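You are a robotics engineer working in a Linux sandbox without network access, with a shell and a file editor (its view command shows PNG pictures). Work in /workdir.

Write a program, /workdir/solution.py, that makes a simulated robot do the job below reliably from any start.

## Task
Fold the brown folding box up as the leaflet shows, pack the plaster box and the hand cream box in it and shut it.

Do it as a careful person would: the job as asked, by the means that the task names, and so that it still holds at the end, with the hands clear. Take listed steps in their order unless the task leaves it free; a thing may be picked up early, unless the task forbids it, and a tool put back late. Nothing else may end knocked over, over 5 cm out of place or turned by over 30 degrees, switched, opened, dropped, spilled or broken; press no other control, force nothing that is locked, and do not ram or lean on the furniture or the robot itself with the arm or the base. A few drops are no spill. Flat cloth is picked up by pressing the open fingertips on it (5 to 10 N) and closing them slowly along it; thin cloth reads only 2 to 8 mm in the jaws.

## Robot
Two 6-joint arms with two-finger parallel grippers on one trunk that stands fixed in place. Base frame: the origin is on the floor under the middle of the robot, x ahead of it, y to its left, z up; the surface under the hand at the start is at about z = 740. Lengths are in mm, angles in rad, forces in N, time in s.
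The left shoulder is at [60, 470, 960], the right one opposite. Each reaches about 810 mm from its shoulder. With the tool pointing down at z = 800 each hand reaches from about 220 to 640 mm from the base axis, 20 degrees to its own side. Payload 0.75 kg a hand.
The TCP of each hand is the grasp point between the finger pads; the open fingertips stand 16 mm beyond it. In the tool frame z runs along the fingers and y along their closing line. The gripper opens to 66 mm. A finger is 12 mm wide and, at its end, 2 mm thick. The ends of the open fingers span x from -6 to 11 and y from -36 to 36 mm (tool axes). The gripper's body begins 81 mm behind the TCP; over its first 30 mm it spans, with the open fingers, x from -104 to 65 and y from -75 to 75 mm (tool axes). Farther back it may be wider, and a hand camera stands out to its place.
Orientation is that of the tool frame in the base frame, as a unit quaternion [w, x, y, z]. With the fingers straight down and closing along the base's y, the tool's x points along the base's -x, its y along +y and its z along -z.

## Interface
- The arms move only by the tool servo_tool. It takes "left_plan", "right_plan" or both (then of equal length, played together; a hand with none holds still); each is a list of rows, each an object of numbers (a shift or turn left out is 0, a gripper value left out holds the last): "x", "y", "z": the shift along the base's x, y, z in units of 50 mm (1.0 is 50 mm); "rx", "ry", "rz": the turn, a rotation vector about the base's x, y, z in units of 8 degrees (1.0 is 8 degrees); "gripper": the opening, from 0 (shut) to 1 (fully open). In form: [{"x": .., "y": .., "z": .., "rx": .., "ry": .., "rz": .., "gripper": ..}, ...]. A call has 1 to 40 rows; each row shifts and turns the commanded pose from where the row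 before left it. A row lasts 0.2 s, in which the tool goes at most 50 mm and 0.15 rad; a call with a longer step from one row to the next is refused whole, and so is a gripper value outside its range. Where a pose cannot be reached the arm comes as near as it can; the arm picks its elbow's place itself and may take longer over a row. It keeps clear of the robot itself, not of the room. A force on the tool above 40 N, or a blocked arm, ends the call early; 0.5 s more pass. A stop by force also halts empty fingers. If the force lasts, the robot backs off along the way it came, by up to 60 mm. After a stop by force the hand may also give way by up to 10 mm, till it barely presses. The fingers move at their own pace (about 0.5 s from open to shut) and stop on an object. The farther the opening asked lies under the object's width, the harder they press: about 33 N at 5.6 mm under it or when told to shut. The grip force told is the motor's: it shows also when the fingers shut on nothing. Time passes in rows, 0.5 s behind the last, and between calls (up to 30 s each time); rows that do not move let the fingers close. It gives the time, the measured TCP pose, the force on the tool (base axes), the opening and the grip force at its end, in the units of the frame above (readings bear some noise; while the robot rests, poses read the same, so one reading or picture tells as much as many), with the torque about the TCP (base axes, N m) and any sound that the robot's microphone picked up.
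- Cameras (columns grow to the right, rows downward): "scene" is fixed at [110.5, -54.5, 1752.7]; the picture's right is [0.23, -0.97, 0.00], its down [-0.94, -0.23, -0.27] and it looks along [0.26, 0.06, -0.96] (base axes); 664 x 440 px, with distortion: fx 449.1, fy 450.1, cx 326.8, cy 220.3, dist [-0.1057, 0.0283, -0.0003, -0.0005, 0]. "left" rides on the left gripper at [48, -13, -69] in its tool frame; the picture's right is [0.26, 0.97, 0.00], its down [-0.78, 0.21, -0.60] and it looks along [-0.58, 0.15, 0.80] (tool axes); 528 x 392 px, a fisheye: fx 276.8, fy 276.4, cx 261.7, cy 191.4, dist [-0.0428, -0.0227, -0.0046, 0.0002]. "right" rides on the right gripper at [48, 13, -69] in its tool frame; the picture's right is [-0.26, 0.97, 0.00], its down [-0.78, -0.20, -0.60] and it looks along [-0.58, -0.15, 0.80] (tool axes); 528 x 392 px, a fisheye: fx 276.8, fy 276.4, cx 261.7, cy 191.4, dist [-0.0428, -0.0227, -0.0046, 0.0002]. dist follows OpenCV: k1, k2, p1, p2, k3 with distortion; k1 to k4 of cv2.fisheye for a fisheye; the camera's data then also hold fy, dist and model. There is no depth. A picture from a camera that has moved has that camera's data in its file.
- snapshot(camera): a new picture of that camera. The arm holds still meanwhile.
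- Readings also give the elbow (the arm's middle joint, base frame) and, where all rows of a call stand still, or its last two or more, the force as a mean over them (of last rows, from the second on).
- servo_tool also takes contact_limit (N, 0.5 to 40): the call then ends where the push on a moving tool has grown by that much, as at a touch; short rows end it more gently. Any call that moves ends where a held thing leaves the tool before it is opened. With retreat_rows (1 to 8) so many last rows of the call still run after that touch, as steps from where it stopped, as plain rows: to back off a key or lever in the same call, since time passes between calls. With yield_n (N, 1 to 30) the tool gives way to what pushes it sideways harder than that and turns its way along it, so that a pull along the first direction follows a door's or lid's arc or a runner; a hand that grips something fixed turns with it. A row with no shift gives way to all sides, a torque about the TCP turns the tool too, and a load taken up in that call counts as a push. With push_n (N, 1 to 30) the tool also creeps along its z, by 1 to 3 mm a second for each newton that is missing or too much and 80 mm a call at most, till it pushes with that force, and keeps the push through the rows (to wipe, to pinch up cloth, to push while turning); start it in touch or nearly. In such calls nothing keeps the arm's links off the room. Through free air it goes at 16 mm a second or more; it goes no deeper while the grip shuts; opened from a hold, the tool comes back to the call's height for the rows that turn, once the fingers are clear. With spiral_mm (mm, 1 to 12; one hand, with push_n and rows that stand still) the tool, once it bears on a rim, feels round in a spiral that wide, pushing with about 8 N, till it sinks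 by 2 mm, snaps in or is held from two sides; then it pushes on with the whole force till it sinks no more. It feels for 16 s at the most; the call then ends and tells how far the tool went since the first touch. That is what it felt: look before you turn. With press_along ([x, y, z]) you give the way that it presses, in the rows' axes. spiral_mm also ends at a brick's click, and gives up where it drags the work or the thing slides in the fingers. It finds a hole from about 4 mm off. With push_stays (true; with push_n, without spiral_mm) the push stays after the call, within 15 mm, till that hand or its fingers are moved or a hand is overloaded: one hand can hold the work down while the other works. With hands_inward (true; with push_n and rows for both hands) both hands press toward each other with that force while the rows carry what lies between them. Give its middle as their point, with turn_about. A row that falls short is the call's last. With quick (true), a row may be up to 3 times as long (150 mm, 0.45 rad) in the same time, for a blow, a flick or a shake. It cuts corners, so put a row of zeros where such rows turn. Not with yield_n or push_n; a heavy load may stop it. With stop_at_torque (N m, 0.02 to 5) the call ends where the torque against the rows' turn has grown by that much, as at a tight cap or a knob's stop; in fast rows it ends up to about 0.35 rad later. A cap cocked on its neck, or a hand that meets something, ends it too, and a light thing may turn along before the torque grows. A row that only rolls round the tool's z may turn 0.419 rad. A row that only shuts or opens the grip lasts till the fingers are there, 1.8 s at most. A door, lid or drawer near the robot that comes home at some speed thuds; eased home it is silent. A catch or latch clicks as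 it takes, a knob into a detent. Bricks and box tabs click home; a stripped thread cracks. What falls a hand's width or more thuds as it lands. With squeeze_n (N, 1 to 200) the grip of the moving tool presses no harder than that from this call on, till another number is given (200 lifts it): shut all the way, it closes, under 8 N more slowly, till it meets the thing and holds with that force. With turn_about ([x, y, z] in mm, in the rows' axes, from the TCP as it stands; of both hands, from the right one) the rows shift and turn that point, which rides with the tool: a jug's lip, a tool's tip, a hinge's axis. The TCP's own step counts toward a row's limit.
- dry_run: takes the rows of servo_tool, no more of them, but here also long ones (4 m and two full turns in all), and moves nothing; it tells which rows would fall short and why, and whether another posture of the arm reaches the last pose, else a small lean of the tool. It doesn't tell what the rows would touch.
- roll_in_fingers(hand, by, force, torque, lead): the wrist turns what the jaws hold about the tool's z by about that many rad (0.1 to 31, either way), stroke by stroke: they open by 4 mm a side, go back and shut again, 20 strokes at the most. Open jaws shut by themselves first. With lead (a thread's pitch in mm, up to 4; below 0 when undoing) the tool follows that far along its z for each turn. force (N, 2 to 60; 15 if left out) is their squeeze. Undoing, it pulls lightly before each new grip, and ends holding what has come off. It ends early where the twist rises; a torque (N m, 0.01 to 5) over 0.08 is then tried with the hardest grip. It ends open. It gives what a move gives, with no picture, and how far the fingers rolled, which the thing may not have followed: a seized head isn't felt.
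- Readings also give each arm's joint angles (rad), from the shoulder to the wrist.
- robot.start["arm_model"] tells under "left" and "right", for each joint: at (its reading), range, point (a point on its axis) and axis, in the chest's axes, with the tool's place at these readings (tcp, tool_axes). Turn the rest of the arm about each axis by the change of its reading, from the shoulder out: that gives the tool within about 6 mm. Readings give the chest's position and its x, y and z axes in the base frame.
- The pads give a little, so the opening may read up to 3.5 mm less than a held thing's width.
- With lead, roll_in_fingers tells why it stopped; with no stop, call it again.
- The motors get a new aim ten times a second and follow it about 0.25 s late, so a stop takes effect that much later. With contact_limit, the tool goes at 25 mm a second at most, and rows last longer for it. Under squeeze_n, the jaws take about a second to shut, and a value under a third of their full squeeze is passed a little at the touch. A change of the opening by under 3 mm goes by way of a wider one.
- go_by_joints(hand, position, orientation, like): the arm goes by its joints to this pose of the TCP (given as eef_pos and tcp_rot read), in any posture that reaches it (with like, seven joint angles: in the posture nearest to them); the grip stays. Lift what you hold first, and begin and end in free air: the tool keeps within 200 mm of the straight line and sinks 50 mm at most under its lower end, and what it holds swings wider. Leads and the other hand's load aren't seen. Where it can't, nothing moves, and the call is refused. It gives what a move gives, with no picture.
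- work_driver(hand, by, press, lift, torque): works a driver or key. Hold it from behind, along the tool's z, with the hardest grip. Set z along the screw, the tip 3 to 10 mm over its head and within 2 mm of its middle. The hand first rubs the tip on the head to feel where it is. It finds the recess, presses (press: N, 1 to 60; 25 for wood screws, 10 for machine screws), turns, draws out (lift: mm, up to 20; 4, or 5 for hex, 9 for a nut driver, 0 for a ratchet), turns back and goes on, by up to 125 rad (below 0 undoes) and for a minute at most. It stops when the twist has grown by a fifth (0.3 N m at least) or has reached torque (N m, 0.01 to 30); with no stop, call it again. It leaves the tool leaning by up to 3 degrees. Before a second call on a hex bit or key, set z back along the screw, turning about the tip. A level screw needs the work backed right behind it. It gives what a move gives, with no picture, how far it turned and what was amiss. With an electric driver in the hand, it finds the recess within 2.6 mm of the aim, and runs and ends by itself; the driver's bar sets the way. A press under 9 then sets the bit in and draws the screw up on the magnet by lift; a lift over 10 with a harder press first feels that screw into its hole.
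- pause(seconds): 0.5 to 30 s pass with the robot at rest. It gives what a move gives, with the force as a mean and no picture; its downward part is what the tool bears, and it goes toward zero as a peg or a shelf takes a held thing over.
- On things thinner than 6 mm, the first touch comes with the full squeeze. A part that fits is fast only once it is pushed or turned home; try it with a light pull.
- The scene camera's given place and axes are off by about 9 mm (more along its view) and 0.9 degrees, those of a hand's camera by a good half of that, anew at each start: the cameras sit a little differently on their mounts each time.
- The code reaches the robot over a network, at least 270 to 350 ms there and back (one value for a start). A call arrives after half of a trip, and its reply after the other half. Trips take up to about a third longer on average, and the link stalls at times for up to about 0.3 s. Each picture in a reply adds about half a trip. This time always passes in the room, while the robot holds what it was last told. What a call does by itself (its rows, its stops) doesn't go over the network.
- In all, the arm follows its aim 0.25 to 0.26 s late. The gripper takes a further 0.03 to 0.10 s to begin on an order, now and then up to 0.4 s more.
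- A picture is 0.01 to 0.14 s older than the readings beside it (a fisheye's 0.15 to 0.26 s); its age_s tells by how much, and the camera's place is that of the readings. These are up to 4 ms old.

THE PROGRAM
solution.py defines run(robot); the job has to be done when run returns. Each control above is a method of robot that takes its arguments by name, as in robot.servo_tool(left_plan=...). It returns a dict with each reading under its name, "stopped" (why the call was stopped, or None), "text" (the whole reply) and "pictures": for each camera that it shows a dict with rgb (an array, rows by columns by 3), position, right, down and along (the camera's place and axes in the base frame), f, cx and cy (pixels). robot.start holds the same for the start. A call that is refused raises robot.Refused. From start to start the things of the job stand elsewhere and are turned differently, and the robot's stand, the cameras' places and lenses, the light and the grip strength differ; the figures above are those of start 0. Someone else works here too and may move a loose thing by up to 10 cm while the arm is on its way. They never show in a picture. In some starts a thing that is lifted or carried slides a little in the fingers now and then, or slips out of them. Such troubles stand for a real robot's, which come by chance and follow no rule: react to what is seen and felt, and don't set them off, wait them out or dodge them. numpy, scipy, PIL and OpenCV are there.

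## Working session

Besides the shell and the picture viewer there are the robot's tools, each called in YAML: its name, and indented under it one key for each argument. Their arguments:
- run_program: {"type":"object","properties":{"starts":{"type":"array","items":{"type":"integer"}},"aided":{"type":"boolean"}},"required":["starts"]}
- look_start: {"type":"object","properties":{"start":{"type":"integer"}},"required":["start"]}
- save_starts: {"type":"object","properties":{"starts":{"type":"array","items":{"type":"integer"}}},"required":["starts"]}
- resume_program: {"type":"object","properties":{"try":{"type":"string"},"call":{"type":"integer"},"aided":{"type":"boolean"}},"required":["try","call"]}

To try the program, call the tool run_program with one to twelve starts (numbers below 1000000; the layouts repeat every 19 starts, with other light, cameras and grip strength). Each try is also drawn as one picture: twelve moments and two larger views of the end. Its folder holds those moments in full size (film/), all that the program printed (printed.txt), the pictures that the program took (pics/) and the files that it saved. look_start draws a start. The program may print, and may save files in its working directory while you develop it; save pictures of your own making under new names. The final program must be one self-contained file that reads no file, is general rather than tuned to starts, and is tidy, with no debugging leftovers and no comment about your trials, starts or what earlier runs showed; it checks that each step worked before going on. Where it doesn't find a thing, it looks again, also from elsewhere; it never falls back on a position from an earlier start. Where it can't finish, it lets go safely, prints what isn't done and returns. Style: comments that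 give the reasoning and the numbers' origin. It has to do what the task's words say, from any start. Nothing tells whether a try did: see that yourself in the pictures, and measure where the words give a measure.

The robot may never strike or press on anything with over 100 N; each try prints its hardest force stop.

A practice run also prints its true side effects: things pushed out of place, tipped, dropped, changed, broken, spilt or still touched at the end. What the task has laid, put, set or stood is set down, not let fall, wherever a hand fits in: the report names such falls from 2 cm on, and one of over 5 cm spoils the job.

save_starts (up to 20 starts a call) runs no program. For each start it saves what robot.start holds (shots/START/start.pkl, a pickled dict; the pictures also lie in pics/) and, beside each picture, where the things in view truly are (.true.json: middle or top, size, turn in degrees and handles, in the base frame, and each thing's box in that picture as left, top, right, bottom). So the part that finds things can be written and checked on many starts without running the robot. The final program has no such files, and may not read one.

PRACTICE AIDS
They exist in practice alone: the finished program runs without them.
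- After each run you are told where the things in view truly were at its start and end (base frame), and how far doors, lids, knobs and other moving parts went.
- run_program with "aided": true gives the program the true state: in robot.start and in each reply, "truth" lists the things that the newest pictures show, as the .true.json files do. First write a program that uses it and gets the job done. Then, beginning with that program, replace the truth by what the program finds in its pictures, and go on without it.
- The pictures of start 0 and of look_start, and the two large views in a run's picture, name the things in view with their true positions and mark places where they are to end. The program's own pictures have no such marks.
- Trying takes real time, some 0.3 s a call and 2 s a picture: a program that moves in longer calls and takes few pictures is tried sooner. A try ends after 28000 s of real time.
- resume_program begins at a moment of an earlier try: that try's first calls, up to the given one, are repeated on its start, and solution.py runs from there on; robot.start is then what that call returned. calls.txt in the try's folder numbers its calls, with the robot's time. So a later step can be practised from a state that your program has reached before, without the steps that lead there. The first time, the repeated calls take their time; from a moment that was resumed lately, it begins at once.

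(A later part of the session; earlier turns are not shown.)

```bash
cd /workdir; wc -l src/*; cat src/f_fold.py
```

```text
      0 src/__pycache__
     67 src/a_geometry.py
    268 src/b_arm.py
    132 src/c_box.py
    207 src/d_vision.py
    129 src/e_eyes.py
    424 src/f_fold.py
    203 src/g_pack.py
     81 src/h_job.py
   1511 total
from e_eyes import *
# ---------------------------------------------------------------- folding

# A crease that is held for this long keeps 0.6 of its angle, so 155 degrees leave a right angle.
SETTING = 8
AHEAD = np.array([0, 1.0, 0])


class Folder(Observer):
    """The steps of the leaflet. The left hand works at the lid's end, the right at the front."""

    def other(self, arm):
        return self.right if arm is self.left else self.left

    def off_bench(self):
        """How far the box is from its working place, in units of what the arms' reach allows."""
        return max(abs(self.box.state[key] - BENCH[key]) / room
                   for key, room in (("x", 13), ("y", 14), ("yaw", 5)))

    def to_bench(self, point):
        """The Points that take a hand along while the box goes to its working place."""
        points = []
        for self.box in self.box.toward(BENCH, 7):
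            points.append(point())
        return points

    def slide_blank(self):
        """Both hands press on the flat blank and slide it. They lean as far as their reach needs."""
        def on(arm, z, force=SLACK):
            return self.at((0, 140 * arm.side - 20, z), axes[arm], 40, force=force)

        axes = dict.fromkeys(self.arms, tool(0))
        for arm in self.arms:
            distance = np.linalg.norm((on(arm, 0).place - arm.shoulder)[:2])
            axes[arm] = tool(0, max(distance - 560, 0) / 3.6, -50 * arm.side - self.box.state["yaw"])
        self.follow({arm: arm.path(on(arm, 70), on(arm, 16)) for arm in self.arms})
        stages = [[on(arm, 5) for arm in self.arms]]
        stages += self.to_bench(lambda: [on(arm, 5, -8 * UP) for arm in self.arms])
        self.follow({arm: arm.path(*points, step=7) for arm, points in zip(self.arms, zip(*stages))},
                    touching=True)

    def slide_tray(self):
        """One hand takes the box by its near side and slides it."""
        arm = self.left if self.box.state["y"] > 140 else self.right

        def grip(z=25, opening=0):
            return self.at((1 - HALF_X, 0, z), self.facing(arm, 20), opening)

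        self.stand_by(*self.arms)
        self.move(arm, grip(90, 40), grip(25, 40), step=15)
        self.push(arm, grip())
        self.push(arm, *self.to_bench(grip), step=7)
        self.push(arm, grip(25, 40))

    def centre(self, tolerance=1.0):
        """Bring the box to its working place, if it is not near enough to that."""
        for _ in range(6):
            if self.off_bench() < tolerance:
                return
            if self.box.state["near side"] > 80:
                self.slide_tray()
            else:
                self.slide_blank()
            self.stand_by(*self.arms)
            self.survey()
        raise Trouble("the box does not slide to where both hands reach it")

    def hold(self, arm, x, y, force=16, height=80):
        """Press the floor on the table with both fingertips."""
        axes = self.facing(arm, 15 if arm is self.left else 28)
        self.move(arm, *self.rise(arm, height), self.at((x, y, height), axes),
                  self.at((x, y, 15), axes))
        self.push(arm, self.at((x, y, 3), axes), Point(force=force * arm.downward()))

    def braced(self, arm, *points, step=3):
        """A push during which the holding hand leans against it, so that the box stays put."""
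        holder, path = self.other(arm), arm.path(*points, step=step)
        brace = [holder.goal._replace(force=np.r_[-0.65 * point.force[:2], holder.goal.force[2]])
                 for point in path]
        self.follow({arm: path, holder: brace}, touching=True)

    def around(self, hinge, outward, axes):
        """Gives Points for the outer fingertip by its angle and radius about a crease of the floor.

        It presses toward the crease and pulls along the arc; the hand leans out by `lean`.
        """
        hinge, outward = np.r_[hinge, 0.5], np.r_[outward, 0.0]

        def point(angle, radius, press=0, pull=0, lean=5, lift=0, opening=JAW):
            radial = outward * cosd(angle) + UP * sind(angle)
            along = UP * cosd(angle) - outward * sind(angle)
            return self.at(hinge + radius * radial + lift * UP,
                           turn(np.cross(UP, outward) * np.radians(lean)) @ axes,
                           opening, outward, pull * along - press * radial)

        return point

    def pry(self, arm, point, radii, angles, press, pull):
        """Lift a flat panel by the friction of a fingertip that is pressed against its edge."""
        width = radii[0]
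        self.move(arm, point(0, width + 6, lift=80), point(0, width + 6, lift=10))
        self.braced(arm, point(0, width + 6), point(0, width + 6, 0, -3), point(0, width, 4, -3),
                    point(0, width, press, -3))
        self.braced(arm, *[point(angle, radius, press, pull)
                           for angle, radius in zip(angles, radii)], step=width / 15)
        self.wait(3)
        self.braced(arm, point(angles[-1], radii[-1]), point(angles[-1] - 5, width + 10), step=10)

    def raise_side(self, k):
        """Step 2. The side is folded over to its stop, from where it springs back to upright."""
        arm, name = self.left, SIDE_NAME[k] + " side"
        if self.box.state[name] < 12:
            self.hold(self.right, -20 * k, 5, 20)
            self.survey(("left", "scene"))
            self.pry(arm, self.around((k * HALF_X, 28), (k, 0), self.facing(arm, 3)),
                     [WALL] * 7, np.linspace(4, 42, 7), 14, 5)
            self.hold(self.right, -20 * k, -25, height=15)
            start = 16
        else:
            self.hold(self.right, -20 * k, -25)
            self.survey(("left", "scene"))
            start = min(self.box.state[name], 70)
        point = self.around((k * HALF_X, 50), (k, 0), self.facing(arm, 15))

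        def under(angle, touch=1):
            # The edge now lies 11 mm up the finger's pad, which leans by 12 degrees.
            x, z = WALL * cosd(angle) + 1.5 * sind(angle) - 2.3, WALL * sind(angle) - 11
            return point(np.degrees(np.arctan2(z, x)), np.hypot(x, z) + 7 * (1 - touch),
                         touch * np.interp(angle, [10, 30, 60], [8, 6, 0]),
                         touch * min(4, (angle - start) / 3), lean=8)

        if arm.goal.place[2] > TABLE + 70:
            self.move(arm, point(0, WALL + 8, lift=80))
        self.braced(arm, under(start, 0), step=8)
        self.braced(arm, *[under(angle) for angle in np.linspace(start, 75, 9)], step=4)
        self.braced(arm, *[point(angle, 40, 0, np.interp(angle, [130, 160], [5, 12]), lift=1,
                                 lean=np.interp(angle, [90, 130, 160], [8, 5, 0]))
                           for angle in np.linspace(85, 156, 6)], step=4)
        lowest = arm.goal.place[2]
        for _ in range(3):
            short = arm.pose()[0][2] - lowest
            if short > 1 and arm.force()[2] < 28:
                self.push(arm, Point(arm.goal.place - min(short, 6) * UP))
        self.wait(SETTING)
        self.braced(arm, point(100, 45), point(90, 90), step=10)
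        self.stand_by(*self.arms)
        self.survey(expected={name: 94, SIDE_NAME[k] + " front ear": -30,
                              SIDE_NAME[k] + " back ear": -30})
        self.require(name, 88, 104)

    def fold_ear(self, k, e):
        """Step 3. One finger sweeps the ear in; then the jaws pinch it against its side."""
        arm = self.left if e > 0 else self.right
        name = f"{SIDE_NAME[k]} {END_NAME[e]} ear"
        axes = self.facing(arm, 26 if name == "far front ear" else 18)
        self.hold(self.other(arm), 18 * k, -5 - 20 * e)
        self.survey((arm.name, "scene"))

        def point(angle, radius, z, opening, finger, shift=(0, 0)):
            x, y = np.add(shift, (88 - radius * sind(angle), EAR_Y + radius * cosd(angle)))
            return self.at((k * x, e * y, z), axes, opening, (k * finger, 0, 0))

        def sweep(angle, opening, radius=45, z=9):
            # Pushed higher up, the ear would tilt the side and dig into the floor.
            return point(angle, radius, z, opening, 1, (0, 5))

        def pinch(angle, opening, radius=38, z=29, inward=0):
            return point(angle, radius, z, opening, -1, (-inward, 0))

        if self.box.state[name] < 45:
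            behind = np.clip(self.box.state[name] - 20, -65, -30)
            self.move(arm, sweep(behind, JAW, 60, 80), sweep(behind, JAW, 60))
            self.push(arm, sweep(0, JAW), sweep(25, 50), *[sweep(a, 30) for a in (50, 75, 100)],
                      step=8)
            self.wait(5)
            self.move(arm, sweep(70, 30), sweep(35, 30, 62), pinch(32, 44, 68), step=15)
        else:
            self.move(arm, pinch(32, 44, 68, 80), pinch(32, 44, 68))
        self.push(arm, pinch(105, 44), step=10)
        self.push(arm, pinch(106, 37), pinch(120, 33), step=30)
        self.push(arm, pinch(132, 28, 36, inward=2), pinch(143, 23, 36, inward=3), step=30)
        self.wait(SETTING)
        self.move(arm, pinch(125, 32, 36, inward=3), pinch(100, 39), pinch(75, 39),
                  pinch(70, 39, z=85), step=20)
        self.stand_by(*self.arms)
        self.survey(expected={name: 86, SIDE_NAME[k] + " side": 91})
        self.require(name, 76, 100)

    def raise_front(self):
        """Step 4. The inner wall is bent up first, so that a finger gets under it."""
        arm = self.right
        point = self.around((0, -HALF_Y), (0, -1), tool(0))
        angles = np.linspace(4, 46, 8)
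        for _ in range(3):
            # The panels buckle as they rise, so their edge comes nearer. Under a harder press the
            # crease behind the wall's top would give before the one in front of it, and then
            # the tabs would end above the floor.
            self.pry(arm, point, 110 - angles ** 2 / 200, angles, 9, 3)
            self.survey(("right", "scene"), {"wall top": 10})
            if self.box.state["wall top"] > 12:
                break
        self.braced(arm, point(2, 120, lean=15), point(2, 120, lean=15, opening=20), step=10)
        self.braced(arm, *[point(angle, 102 - 12 * sind(angle), 4 * cosd(angle) ** 2, 2, lean=15,
                                 opening=20) for angle in np.linspace(2, 88, 9)], step=6)
        self.wait(3)
        self.survey(("right", "scene"), {"front wall": 75, "wall top": 25})
        self.move(arm, self.astride(-124, 104, 20), self.astride(-124, 134, 20), step=15)
        self.require("front wall", 55, 100)
        self.box.state |= {"front wall": 36, "wall top": 22, "inner wall": 0}

    def astride(self, y, z, opening, lean=15, finger=AHEAD):
        """A Point with the fingers in line across the front wall."""
        return self.at((0, y, z), tool(0, lean, 90), opening, finger)

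    def roll_front(self):
        """Step 5. One finger rolls the inner wall over the ears; the other backs the front wall."""
        arm, point = self.right, self.astride
        if self.box.state["wall top"] + self.box.state["inner wall"] < 60:
            self.move(arm, point(-180, 134, 10), point(-180, 45, 10), step=15)
            self.push(arm, point(-119, 66, 10), point(-80, 75, 10), step=6)
            # Of the two creases the first has to give first: the finger starts close to them.
            for angle, radius, opening, force in ((25, 22, 16, 7), (50, 26, 29, 5), (70, 31, 42, 2),
                                                  (90, 37, 52, 0)):
                radial, along = rot_x(-angle) @ UP, self.box.axes() @ rot_x(-angle) @ AHEAD
                _, y, z = (0, -74, 53) + radius * radial
                self.braced(arm, point(y, z, opening)._replace(force=force * along), step=5)
            self.push(arm, point(-40, 41, 48), step=8)
        else:
            # It has been rolled before and has sprung out again.
            self.move(arm, *[point(-150, z, 44, 50, -AHEAD) for z in (100, 33)], step=15)
            self.push(arm, point(-100, 34, 44, 50, -AHEAD), point(-75, 40, 38, 50, -AHEAD))
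            self.push(arm, point(-58, 55, 25, 40)._replace(force=-6 * UP), step=2)
            self.push(arm, point(-46, 47, 33, 18), step=2)
        # The box is let go, so that it centres itself between the closing fingers.
        self.move(self.left, Point(force=SLACK), self.at((0, 65, 85), self.facing(self.left, 15)))
        self.stand_by(self.left)
        self.box.state |= {"front wall": 90, "wall top": 80, "inner wall": 99}
        self.heard = ""
        # The tabs scrape over the floor. They jam unless the grip is low and the tray hangs in it.
        for stage in ((-42, 30, 40, 8), (-46, 20, 36, 2), (-52, 11, 27, 2), (-58, 12, 20, 3),
                      (-62, 15, 15, 4), (-69, 18, 2, 4)):
            self.push(arm, point(*stage), step=8)

    def seat_tabs(self):
        """The fingers slide down the wall that they pinch and drag the two tabs into their slots."""
        arm = self.right
        self.push(arm, self.astride(-70, 4, 2, 2))
        force = 10
        for _ in range(5):
            if self.heard.count("click") < 2:
                self.push(arm, Point(force=force * arm.downward()))
                self.wait(3)
                # They slide at about the force of the grip; 27 N stay well under the robot's stop.
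                force += np.clip(27 - arm.force()[2], 0, 6)
        self.push(arm, Point(force=SLACK))
        return self.heard.count("click") >= 2

    def lock_front(self):
        """The end of step 5. The wall is squeezed again and again, until the tabs are home."""
        arm, point = self.right, self.astride
        for _ in range(6):
            # Three layers of card between the jaws mean that the tabs are over their slots.
            if arm.width() < 3 * CARD + 0.5 and self.seat_tabs():
                break
            opening = arm.width() + 4
            self.push(arm, point(opening / 2 - 75, 14, opening, 2), Point(),
                      point(opening / 2 - 75, 9 if 16 < opening < 29 else 12, opening, 2))
            self.push(arm, point(-69, 14, 2, 3), Point())
        else:
            self.move(arm, *[point(-50, z, JAW, 2) for z in (12, 14, 16, 110)], step=10)
            raise Trouble("the tabs have not clicked")
        self.move(arm, *[point(-60, z, 26, 2) for z in (12, 14, 16, 110)], step=10)
        self.stand_by(arm)
        self.box.state |= {name: 90 for name in HINGES if name.endswith(("side", "ear"))}
        self.survey(expected={"front wall": 90})
        self.require("front wall", 82, 98)

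    def fold_front(self):
        """Steps 4 and 5, from wherever they have got to."""
        if self.box.state["front wall"] < 80:
            self.hold(self.left, 0, 20, 18)
            self.survey(("right", "scene"))
            if self.box.state["front wall"] < 30:
                self.raise_front()
            self.roll_front()
        else:
            self.move(self.right, self.astride(-60, 90, 26, 2), self.astride(-60, 14, 26, 2), step=15)
        self.lock_front()

    def hold_front(self):
        """Press on the top of the front wall, leaning away from the lid."""
        arm = self.right

        def point(z, press=0):
            return self.at((0, -70, z), self.facing(arm, 45), force=-press * UP)

        self.move(arm, *self.rise(arm, 70), point(70))
        self.push(arm, point(59), point(59, 14))

    def raise_back(self):
        """Step 6. The right hand tips the tray, so that the left gets under the far end of the lid."""
        arm, holder = self.left, self.right

        def grip(tilt=0, opening=3, z=22, press=0):
            return self.at([0, -78, tilt / 6] + rot_x(tilt) @ [0, 5, z], tool(0, tilt, 90), opening,
                           force=-press * UP)

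        def sweep(angle, radius, z=2):
            return self.at((0, HALF_Y + radius * cosd(angle), z + radius * sind(angle)),
                           self.facing(arm, 33), 50)

        self.move(holder, grip(0, 36, 80), grip(0, 36), step=15)
        self.push(holder, grip())
        self.push(holder, grip(6), grip(12))
        self.move(arm, sweep(22, 320), sweep(3, 280), sweep(3, 222), step=20)
        self.push(arm, sweep(14, 226), step=10)
        self.push(holder, grip(6), grip(press=10))
        self.push(arm, *[sweep(angle, 222) for angle in range(30, 101, 10)], step=12)
        self.wait(3)
        self.move(arm, sweep(80, 226), sweep(60, 226), sweep(45, 226), step=20)
        self.push(holder, grip(), grip(0, 36))
        self.move(holder, grip(0, 36, 80))
        self.hold_front()
        # With the back wall stopped by the ears, the lid's own crease gives.
        self.push(arm, *[sweep(angle, 222) for angle in range(50, 91, 10)],
                  *[sweep(angle, 165, 54) for angle in range(100, 143, 7)], step=15)
        self.wait(SETTING)
        self.move(arm, sweep(110, 170, 54), sweep(85, 222), sweep(60, 230), sweep(60, 300), step=20)
        self.box.state |= {"back wall": 47, "lid": 27}
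        self.stand_by(arm)
        self.survey(expected={"back wall": 47, "lid": 27})
        self.require("back wall", 35, 70)
        self.require("lid", 12, 45)

    def twist(self, name, grip, angles, approach, opening):
        """Grip a panel of the raised lid and turn it through these angles about its crease."""
        arm = self.left
        if not self.right.goal.force.any():
            self.hold_front()
        self.move(arm, grip(angles[0], approach, opening))
        self.survey(expected={key: self.box.state[key] for key in ("back wall", "lid")})
        self.move(arm, grip(angles[0], approach, opening), grip(angles[0], 0, opening), step=20)
        self.push(arm, Point(opening=0))
        if arm.width() < 0.8:
            raise Trouble(f"the fingers have missed the {name}")
        self.push(arm, *[grip(angle) for angle in angles], step=8)
        self.wait(SETTING)
        rest = 0.61 * angles[-1]
        self.push(arm, grip(0.8 * angles[-1]), grip(rest), step=8)
        self.push(arm, Point(opening=25))
        self.move(arm, grip(rest, approach, 25))
        self.stand_by(arm)

    def on_panel(self, name, place, slant, hand, opening, changes):
        """A Point with a panel between the jaws, coming from the flap's end."""
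        axes, shift = self.box.but(changes).frames()[name]
        jaws = axes @ rot_z(slant) @ np.array([[-hand, 0, 0], [0, 0, -1], [0, -hand, 0]])
        return Point(shift + axes @ np.r_[place, 0] - 3 * jaws[:, 0], jaws, opening, SLACK)

    def fold_wing(self, k):
        """Step 7. As the wing nears the lid, the hand slants to stay clear of that."""
        name = SIDE_NAME[k] + " wing"

        def grip(angle, out=0, opening=0):
            return self.on_panel(name, (118 * k, 233 + out), -k * np.interp(angle, [80, 145], [10, 42]),
                                 k, opening, {name: angle})

        self.twist(name, grip, np.linspace(self.box.state[name], 163, 17), 110, 50)
        self.survey(expected={"lid": 21, "flap": -39, name: 93})
        self.require(name, 80, 110)

    def fold_flap(self):
        """The rest of step 7. The lid is bent back a little, to make room for the hand."""
        state = self.box.state

        def grip(angle, out=0, opening=0):
            bend = np.interp(angle, [state["flap"], state["flap"] + 60], [0, 1])
            changes = {"flap": angle, "lid": state["lid"] - 8 * bend,
                       "back wall": state["back wall"] - 5 * bend}
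            return self.on_panel("flap", (0, 288 + out), max(angle, 0) / 4, 1, opening, changes)

        self.twist("flap", grip, np.linspace(state["flap"], 100, 14), 65, JAW)
        self.survey(expected={"back wall": 34, "lid": 21, "flap": 56})
        self.require("flap", 40, 100)

    def shut(self):
        """Step 8. One left finger keeps the back wall up while the other lowers the lid."""
        arm, helper = self.left, self.right

        def behind(y, z, lean):
            return self.at((0, y, z), tool(0, lean, -90), finger=AHEAD - UP)

        def before(y, z, press=0, lean=47):
            return self.at((0, y, z), self.facing(helper, lean), force=-press * UP)

        # The right fingertips keep the box from sliding away.
        self.move(helper, before(-100, 70), before(-95, 38, lean=42), before(-83, 38, lean=42),
                  step=15)
        self.move(arm, behind(300, 200, 40), behind(225, 44, 55), step=20)
        self.push(arm, behind(95, 44, 55), step=8)
        self.push(arm, behind(80, 44, 45), behind(80, 44, 38), behind(80, 44, 32))
        self.box.state["back wall"] = 90
        self.survey(("right", "scene"), {"lid": 64, "flap": 56})
        self.require("lid", 55, 70)
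        y, z = HALF_Y - LID * sind(self.box.state["lid"]), 54.5 + LID * cosd(self.box.state["lid"])
        arc = [before(y - 4 - 31 * sind(angle), z + 31 * cosd(angle))
               for angle in np.linspace(100, 183, 9)]
        self.move(helper, before(-115, 52), before(-115, z + 5), arc[0], step=20)
        # The flap has to point back at the hinge to pass behind the front wall.
        self.push(helper, *arc)
        self.follow({helper: helper.path(before(-62, 68), step=4),
                     arm: arm.path(behind(80, 43, 27), behind(80, 42, 23), step=1.5)}, touching=True)
        self.move(helper, before(-100, 75), step=10)
        self.survey(("right", "scene"), {"lid": 78, "flap": 96})
        self.require("flap", 80, 130)
        self.push(arm, behind(80, 42, 18), behind(80, 42, 14))
        self.move(helper, before(-90, 90), before(-58, 85))
        self.push(helper, before(-58, 58), before(-58, 58, 1.5))
        self.move(arm, behind(90, 55, 25), behind(130, 130, 25), step=10)
        self.wait(SETTING)
        self.box.state |= {"back wall": 89, "lid": 92, "flap": 88}
        self.stand_by(*self.arms)
        self.survey(expected={"lid": 92, "flap": 88})
        self.require("lid", 85, 99)wc: src/__pycache__: Is a directory
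```

```bash
cd /workdir; cat src/a_geometry.py src/b_arm.py
```

```text
"""Fold the brown box as the leaflet shows, pack the two goods in it and shut it.

Lengths are in mm and forces in N. Joint angles are in rad, all other angles in degrees.
"""
import contextlib
import copy
import itertools
import re
from collections import namedtuple

import cv2
import numpy as np
from scipy.spatial.transform import Rotation

TABLE = 740.0
UP = np.array([0, 0, 1.0])
SLACK = np.zeros(3)


class Trouble(Exception):
    """A step did not go as planned."""


class OutOfReach(Trouble):
    """A pose lies beyond what an arm can do."""


# ---------------------------------------------------------------- geometry

def sind(a):
    return np.sin(np.radians(a))


def cosd(a):
    return np.cos(np.radians(a))


def unit(v):
    return np.asarray(v, float) / (np.linalg.norm(v, axis=-1, keepdims=True) + 1e-9)


def turn(vector):
    return cv2.Rodrigues(np.asarray(vector, float))[0]


def turn_vector(matrix):
    return Rotation.from_matrix(matrix).as_rotvec()


def rot_x(a):
    return turn([np.radians(a), 0, 0])


def rot_y(a):
    return turn([0, np.radians(a), 0])


def rot_z(a):
    return turn([0, 0, np.radians(a)])


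def tool(yaw, lean=0, toward=0):
    """Fingers down, then leaned so that they point toward the azimuth given.

    At yaw 0 they close along y and the camera is on the -x side.
    """
    return rot_z(toward) @ rot_y(-lean) @ rot_z(yaw - toward) @ np.diag([-1.0, 1, -1])
from a_geometry import *
# ---------------------------------------------------------------- arms

# Link lengths and joint ranges as robot.start["arm_model"] gives them.
UPPER_ARM = np.array([59.55, 0, 300])
FOREARM = 300.0
HAND = 199.7
JOINT_LOW = np.array([-3.05, -1.81, 0.04, -3.05, -1.83, -3.05])
JOINT_HIGH = np.array([3.05, 1.22, 3.10, 3.05, 2.19, 3.05])
TIP = np.array([0, 0, 16.0])
JAW = 66.0
# How far the joints give under load, in N mm per rad.
STIFFNESS = np.array([180, 240, 240, 30, 150, 10]) * 1000.0
# Sag and friction of the joints, fitted to their readings after moves through free air.
SAG = np.radians([0, 0.68, 0.41, 1.9, 0.66, 0])
PLAY = np.radians([0.17, 0.5, 0.21, 0.07, 0.22, 0.22])
PLAY_BY_WEIGHT = np.radians([0, 0.33, 0.3, 0.6, 0, 0])

# A point of a path: place between the fingertips, tool axes, opening, force to exert.
Point = namedtuple("Point", "place axes opening force", defaults=(None,) * 4)


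class Arm:
    """One arm, commanded by where its fingertips truly are.

    The readings are off by an offset in each joint, which calibration finds. Friction makes a
    joint trail its command by a band of play, so the command is made to lead by that band.
    """

    def __init__(self, name, reading):
        self.name = name
        self.side = 1 if name == "left" else -1
        self.shoulder = np.array([60, 470 * self.side, 960.0])
        self.offsets = np.zeros(6)
        self.reading = reading
        self.opening = min(self.width(), JAW)
        self.friction = 1.0
        # Covariance of the command's place and turn and of the friction, see learn().
        self.doubt = np.diag([0] * 6 + [0.15 ** 2])
        self.restart()

    def restart(self):
        """At the start and after a stop, the command is the one that holds the arm where it is."""
        q = self.read_joints()
        self.command = self.forward(q + 0.85 * self.give(q, SLACK))[:2]
        self.goal = Point(*self.pose(), self.opening, np.zeros(3))
        self.lead = np.zeros(6)
        self.halted = True
        self.doubt = np.diag([2.5 ** 2] * 3 + [0.006 ** 2] * 3 + [self.doubt[6, 6]])

    def forward(self, q):
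        """The TCP, the tool's axes, and a point on and the direction of each joint's axis."""
        spin = -self.side
        waist = turn([0, 0, spin * q[0]])
        upper = waist @ turn([0, q[1], 0])
        fore = upper @ turn([0, q[2], 0])
        rolled = fore @ turn([0, 0, spin * q[3]])
        axes = rolled @ turn([0, q[4], 0]) @ turn([0, 0, spin * q[5]])
        elbow = self.shoulder + upper @ UPPER_ARM
        wrist = elbow + fore[:, 2] * FOREARM
        pivots = np.array([self.shoulder, self.shoulder, elbow, wrist, wrist, wrist])
        lines = np.array([spin * waist[:, 2], waist[:, 1], waist[:, 1],
                          spin * fore[:, 2], rolled[:, 1], spin * axes[:, 2]])
        return wrist + axes[:, 2] * HAND, axes, pivots, lines

    def inverse(self, tcp, axes):
        """Joint angles, elbow up, for a pose of the TCP."""
        wrist = tcp - axes[:, 2] * HAND - self.shoulder
        d, a, b = np.linalg.norm(wrist), np.linalg.norm(UPPER_ARM), FOREARM
        d = min(d, a + b - 0.01)
        azimuth = np.arctan2(wrist[1], wrist[0])
        polar = np.arctan2(np.hypot(wrist[0], wrist[1]), wrist[2])
        upper = (polar - np.arccos((a * a + d * d - b * b) / (2 * a * d))
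                 - np.arctan2(UPPER_ARM[0], UPPER_ARM[2]))
        fore = polar + np.arccos((b * b + d * d - a * a) / (2 * b * d))
        m = (turn([0, 0, azimuth]) @ turn([0, fore, 0])).T @ axes
        spin = -self.side
        return np.array([spin * azimuth, upper, fore - upper, spin * np.arctan2(m[1, 2], m[0, 2]),
                         np.arccos(m[2, 2]), spin * np.arctan2(m[2, 1], -m[2, 0])])

    def read_pose(self):
        w, x, y, z = self.reading[self.name + "_tcp_rot"]
        return (np.array(self.reading[self.name + "_eef_pos"], float),
                Rotation.from_quat([x, y, z, w]).as_matrix())

    def read_joints(self):
        return self.inverse(*self.read_pose())

    def width(self):
        return self.reading[self.name + "_width"]

    def force(self):
        return np.array(self.reading[self.name + "_contact_force"], float)

    def pose(self):
        tcp, axes = self.forward(self.read_joints() + self.offsets)[:2]
        return tcp + axes @ TIP, axes

    def joints_for(self, point):
        """What the joints have to read for the fingertips to be at this point."""
        q = self.inverse(point.place - point.axes @ TIP, point.axes) - self.offsets
        aim = q + self.give(q, point.force)
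        # Under 0.35 rad the elbow is so nearly straight that the arm cannot be steered.
        if min(q[2], aim[2]) < 0.35 or np.any(aim - self.play(q) < JOINT_LOW + 0.01) \
                or np.any(aim + self.play(q) > JOINT_HIGH - 0.01):
            raise OutOfReach(f"the {self.name} hand cannot reach {point.place.round()}")
        return q

    def path(self, *points, step=30):
        """One point for each row along straight lines. What a point leaves out stays as it is."""
        last, out = self.goal, []
        for point in points:
            point = Point(*(old if new is None else new for old, new in zip(last, point)))
            q0, q1 = self.joints_for(last), self.joints_for(point)
            swing = turn_vector(point.axes @ last.axes.T)
            # The shortest turn may lead the wrist past its stop, so long ones go by the joints.
            by_joints = abs(q1[5] - q0[5]) > 1.2
            angle = np.abs(q1 - q0)[[0, 3, 4, 5]].sum() if by_joints else np.linalg.norm(swing)
            count = int(np.ceil(max(np.linalg.norm(point.place - last.place) / step, angle / 0.11,
                                    np.linalg.norm(point.force - last.force) / 4, 1)))
            for t in np.arange(1, count + 1) / count:
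                axes = (self.forward(q0 + (q1 - q0) * t + self.offsets)[1] if by_joints
                        else turn(swing * t) @ last.axes)
                between = Point(*(old + (new - old) * t for old, new in zip(last, point)))
                out.append(between._replace(axes=axes))
            last = point
        return out

    def weight(self, q):
        """The lever of the arm's weight about each joint, in forearm lengths."""
        _, axes, pivots, lines = self.forward(q)
        levers = pivots[3] - pivots + 78 * axes[:, 2]
        levers[:2] += 0.64 * (pivots[2] - pivots[:2])
        return -np.cross(lines, levers)[:, 2] / FOREARM

    def give(self, q, force):
        """How far the joints bend under the arm's weight while the fingertips exert a force."""
        tcp, axes, pivots, lines = self.forward(q)
        return (np.cross(lines, tcp + axes @ TIP - pivots) @ force / STIFFNESS
                - SAG * self.weight(q))

    def downward(self):
        """The force to ask for to press straight down: the arm also draws in as it presses."""
        return 0.2 * unit((self.goal.place - self.shoulder) * (1, 1, 0)) - UP

    def play(self, q):
        """Half the friction band, which grows with the weight that a joint bears."""
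        return (PLAY + PLAY_BY_WEIGHT * np.abs(self.weight(q))) * [1, self.friction, 1, 1, 1, 1]

    def rows(self, path):
        """The rows of servo_tool for a path."""
        def solve(point):
            q = self.inverse(point.place - point.axes @ TIP, point.axes) - self.offsets
            return q, self.give(q, point.force)

        before, bent_before = self.read_joints(), solve(self.goal)[1]
        self.expected, self.slid = self.read_joints(), np.zeros(6)
        rows = []
        for point in path:
            q, bent = solve(point)
            play = self.play(q)
            # The lead crosses the band within the first millimetre or two of a new direction.
            self.lead = np.clip(self.lead + 12 * (q - before) + 3 * (bent - bent_before),
                                -play, play)
            before, bent_before = q, bent
            aim = q + self.lead
            slide = np.clip(self.expected, aim - play, aim + play) - self.expected
            self.slid = np.where(slide * self.slid < 0, 0, self.slid) + slide
            self.expected += slide
            tcp, axes = self.forward(aim + bent)[:2]
            shift, swing = tcp - self.command[0], turn_vector(axes @ self.command[1].T)
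            shift *= 49.5 / max(49.5, np.linalg.norm(shift))
            swing *= 0.148 / max(0.148, np.linalg.norm(swing))
            self.command = (self.command[0] + shift, turn(swing) @ self.command[1])
            row = dict(zip(("x", "y", "z", "rx", "ry", "rz"),
                           np.r_[shift / 50, np.degrees(swing) / 8].tolist()))
            if self.halted or abs(point.opening - self.opening) > 1e-6:
                self.opening, self.halted = point.opening, False
                row["gripper"] = float(np.clip(point.opening / JAW, 0, 1))
            rows.append(row)
        self.goal = path[-1]
        return rows

    def learn(self):
        """After a move through free air, correct what is believed of command and friction.

        The commanded pose is never told, so a Kalman filter infers it from the joints' misses.
        """
        q = self.read_joints()
        tcp, axes, pivots, lines = self.forward(q)
        moved = np.abs(self.slid) > np.radians(0.5)
        jacobian = np.c_[np.cross(lines, tcp - pivots), lines @ axes].T
        effect = np.c_[np.linalg.pinv(jacobian),
                       -np.eye(6)[1] * np.sign(self.slid) * self.play(q)][moved]
        self.doubt += np.diag([0.2 ** 2] * 3 + [0.0003 ** 2] * 3 + [0.01 ** 2])
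        if np.linalg.norm(tcp - self.forward(self.expected)[0]) > 8:
            self.doubt += np.diag([5 ** 2] * 3 + [0.01 ** 2] * 3 + [0])
        noise = np.radians(0.15) ** 2 * np.eye(moved.sum())
        gain = self.doubt @ effect.T @ np.linalg.inv(effect @ self.doubt @ effect.T + noise)
        change = gain @ (q - self.expected)[moved]
        self.doubt -= gain @ effect @ self.doubt
        self.command = (self.command[0] + change[:3], self.command[1] @ turn(change[3:6]))
        self.friction += change[6]


class Body:
    """Both arms and the calls that move them."""

    def __init__(self, robot):
        self.robot = robot
        reading = robot.pause(seconds=0.5)
        self.left, self.right = Arm("left", reading), Arm("right", reading)
        self.arms = (self.left, self.right)
        self.heard = ""
        self.carrying = False

    def call(self, name, **arguments):
        try:
            reply = getattr(self.robot, name)(**arguments)
        except self.robot.Refused as refusal:
            for arm in self.arms:
                arm.restart()
            raise Trouble(f"a call was refused: {refusal}")
        if "left_eef_pos" in reply:
            self.left.reading = self.right.reading = reply
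        self.heard += reply["text"]
        return reply

    def wait(self, seconds):
        self.call("pause", seconds=seconds)

    def follow(self, paths, touching=False):
        """Play a path for one arm or for both. A stop by force or by reach is a Trouble."""
        length, first = max(len(path) for path in paths.values()), 0
        resting = {arm: [arm.goal] for arm in self.arms if arm not in paths}
        for _ in range(length // 40 + 8):
            plans = {arm.name + "_plan":
                     arm.rows((path + path[-1:] * (length - len(path)))[first:first + 40])
                     for arm, path in paths.items()}
            reply = self.call("servo_tool", **plans)
            stopped = reply["stopped"] or ""
            if stopped or "out of reach" in reply["text"]:
                for arm in self.arms:
                    arm.restart()
                # Card that folds away between the fingers is told as a lost hold, and it can
                # jolt the resting hand. Then both hands take up their work again.
                row = re.search(r"row (\d+)", stopped)
                if self.carrying or not row or not (
                        "left the tool" in stopped
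                        or any(f"{arm.name} hand" in stopped for arm in resting)):
                    raise Trouble(stopped or "a move fell short")
                paths = resting | paths
                first += int(row[1]) - 1
                continue
            if not touching:
                for arm in paths.keys() - resting:
                    arm.learn()
            first += 40
            if first >= length:
                return
        raise Trouble("a move is stopped again and again")

    def move(self, arm, *points, step=30):
        self.follow({arm: arm.path(*points, step=step)})

    def push(self, arm, *points, step=4, **options):
        """A slow move in touch with something."""
        self.follow({arm: arm.path(*points, step=step)}, touching=True, **options)
```

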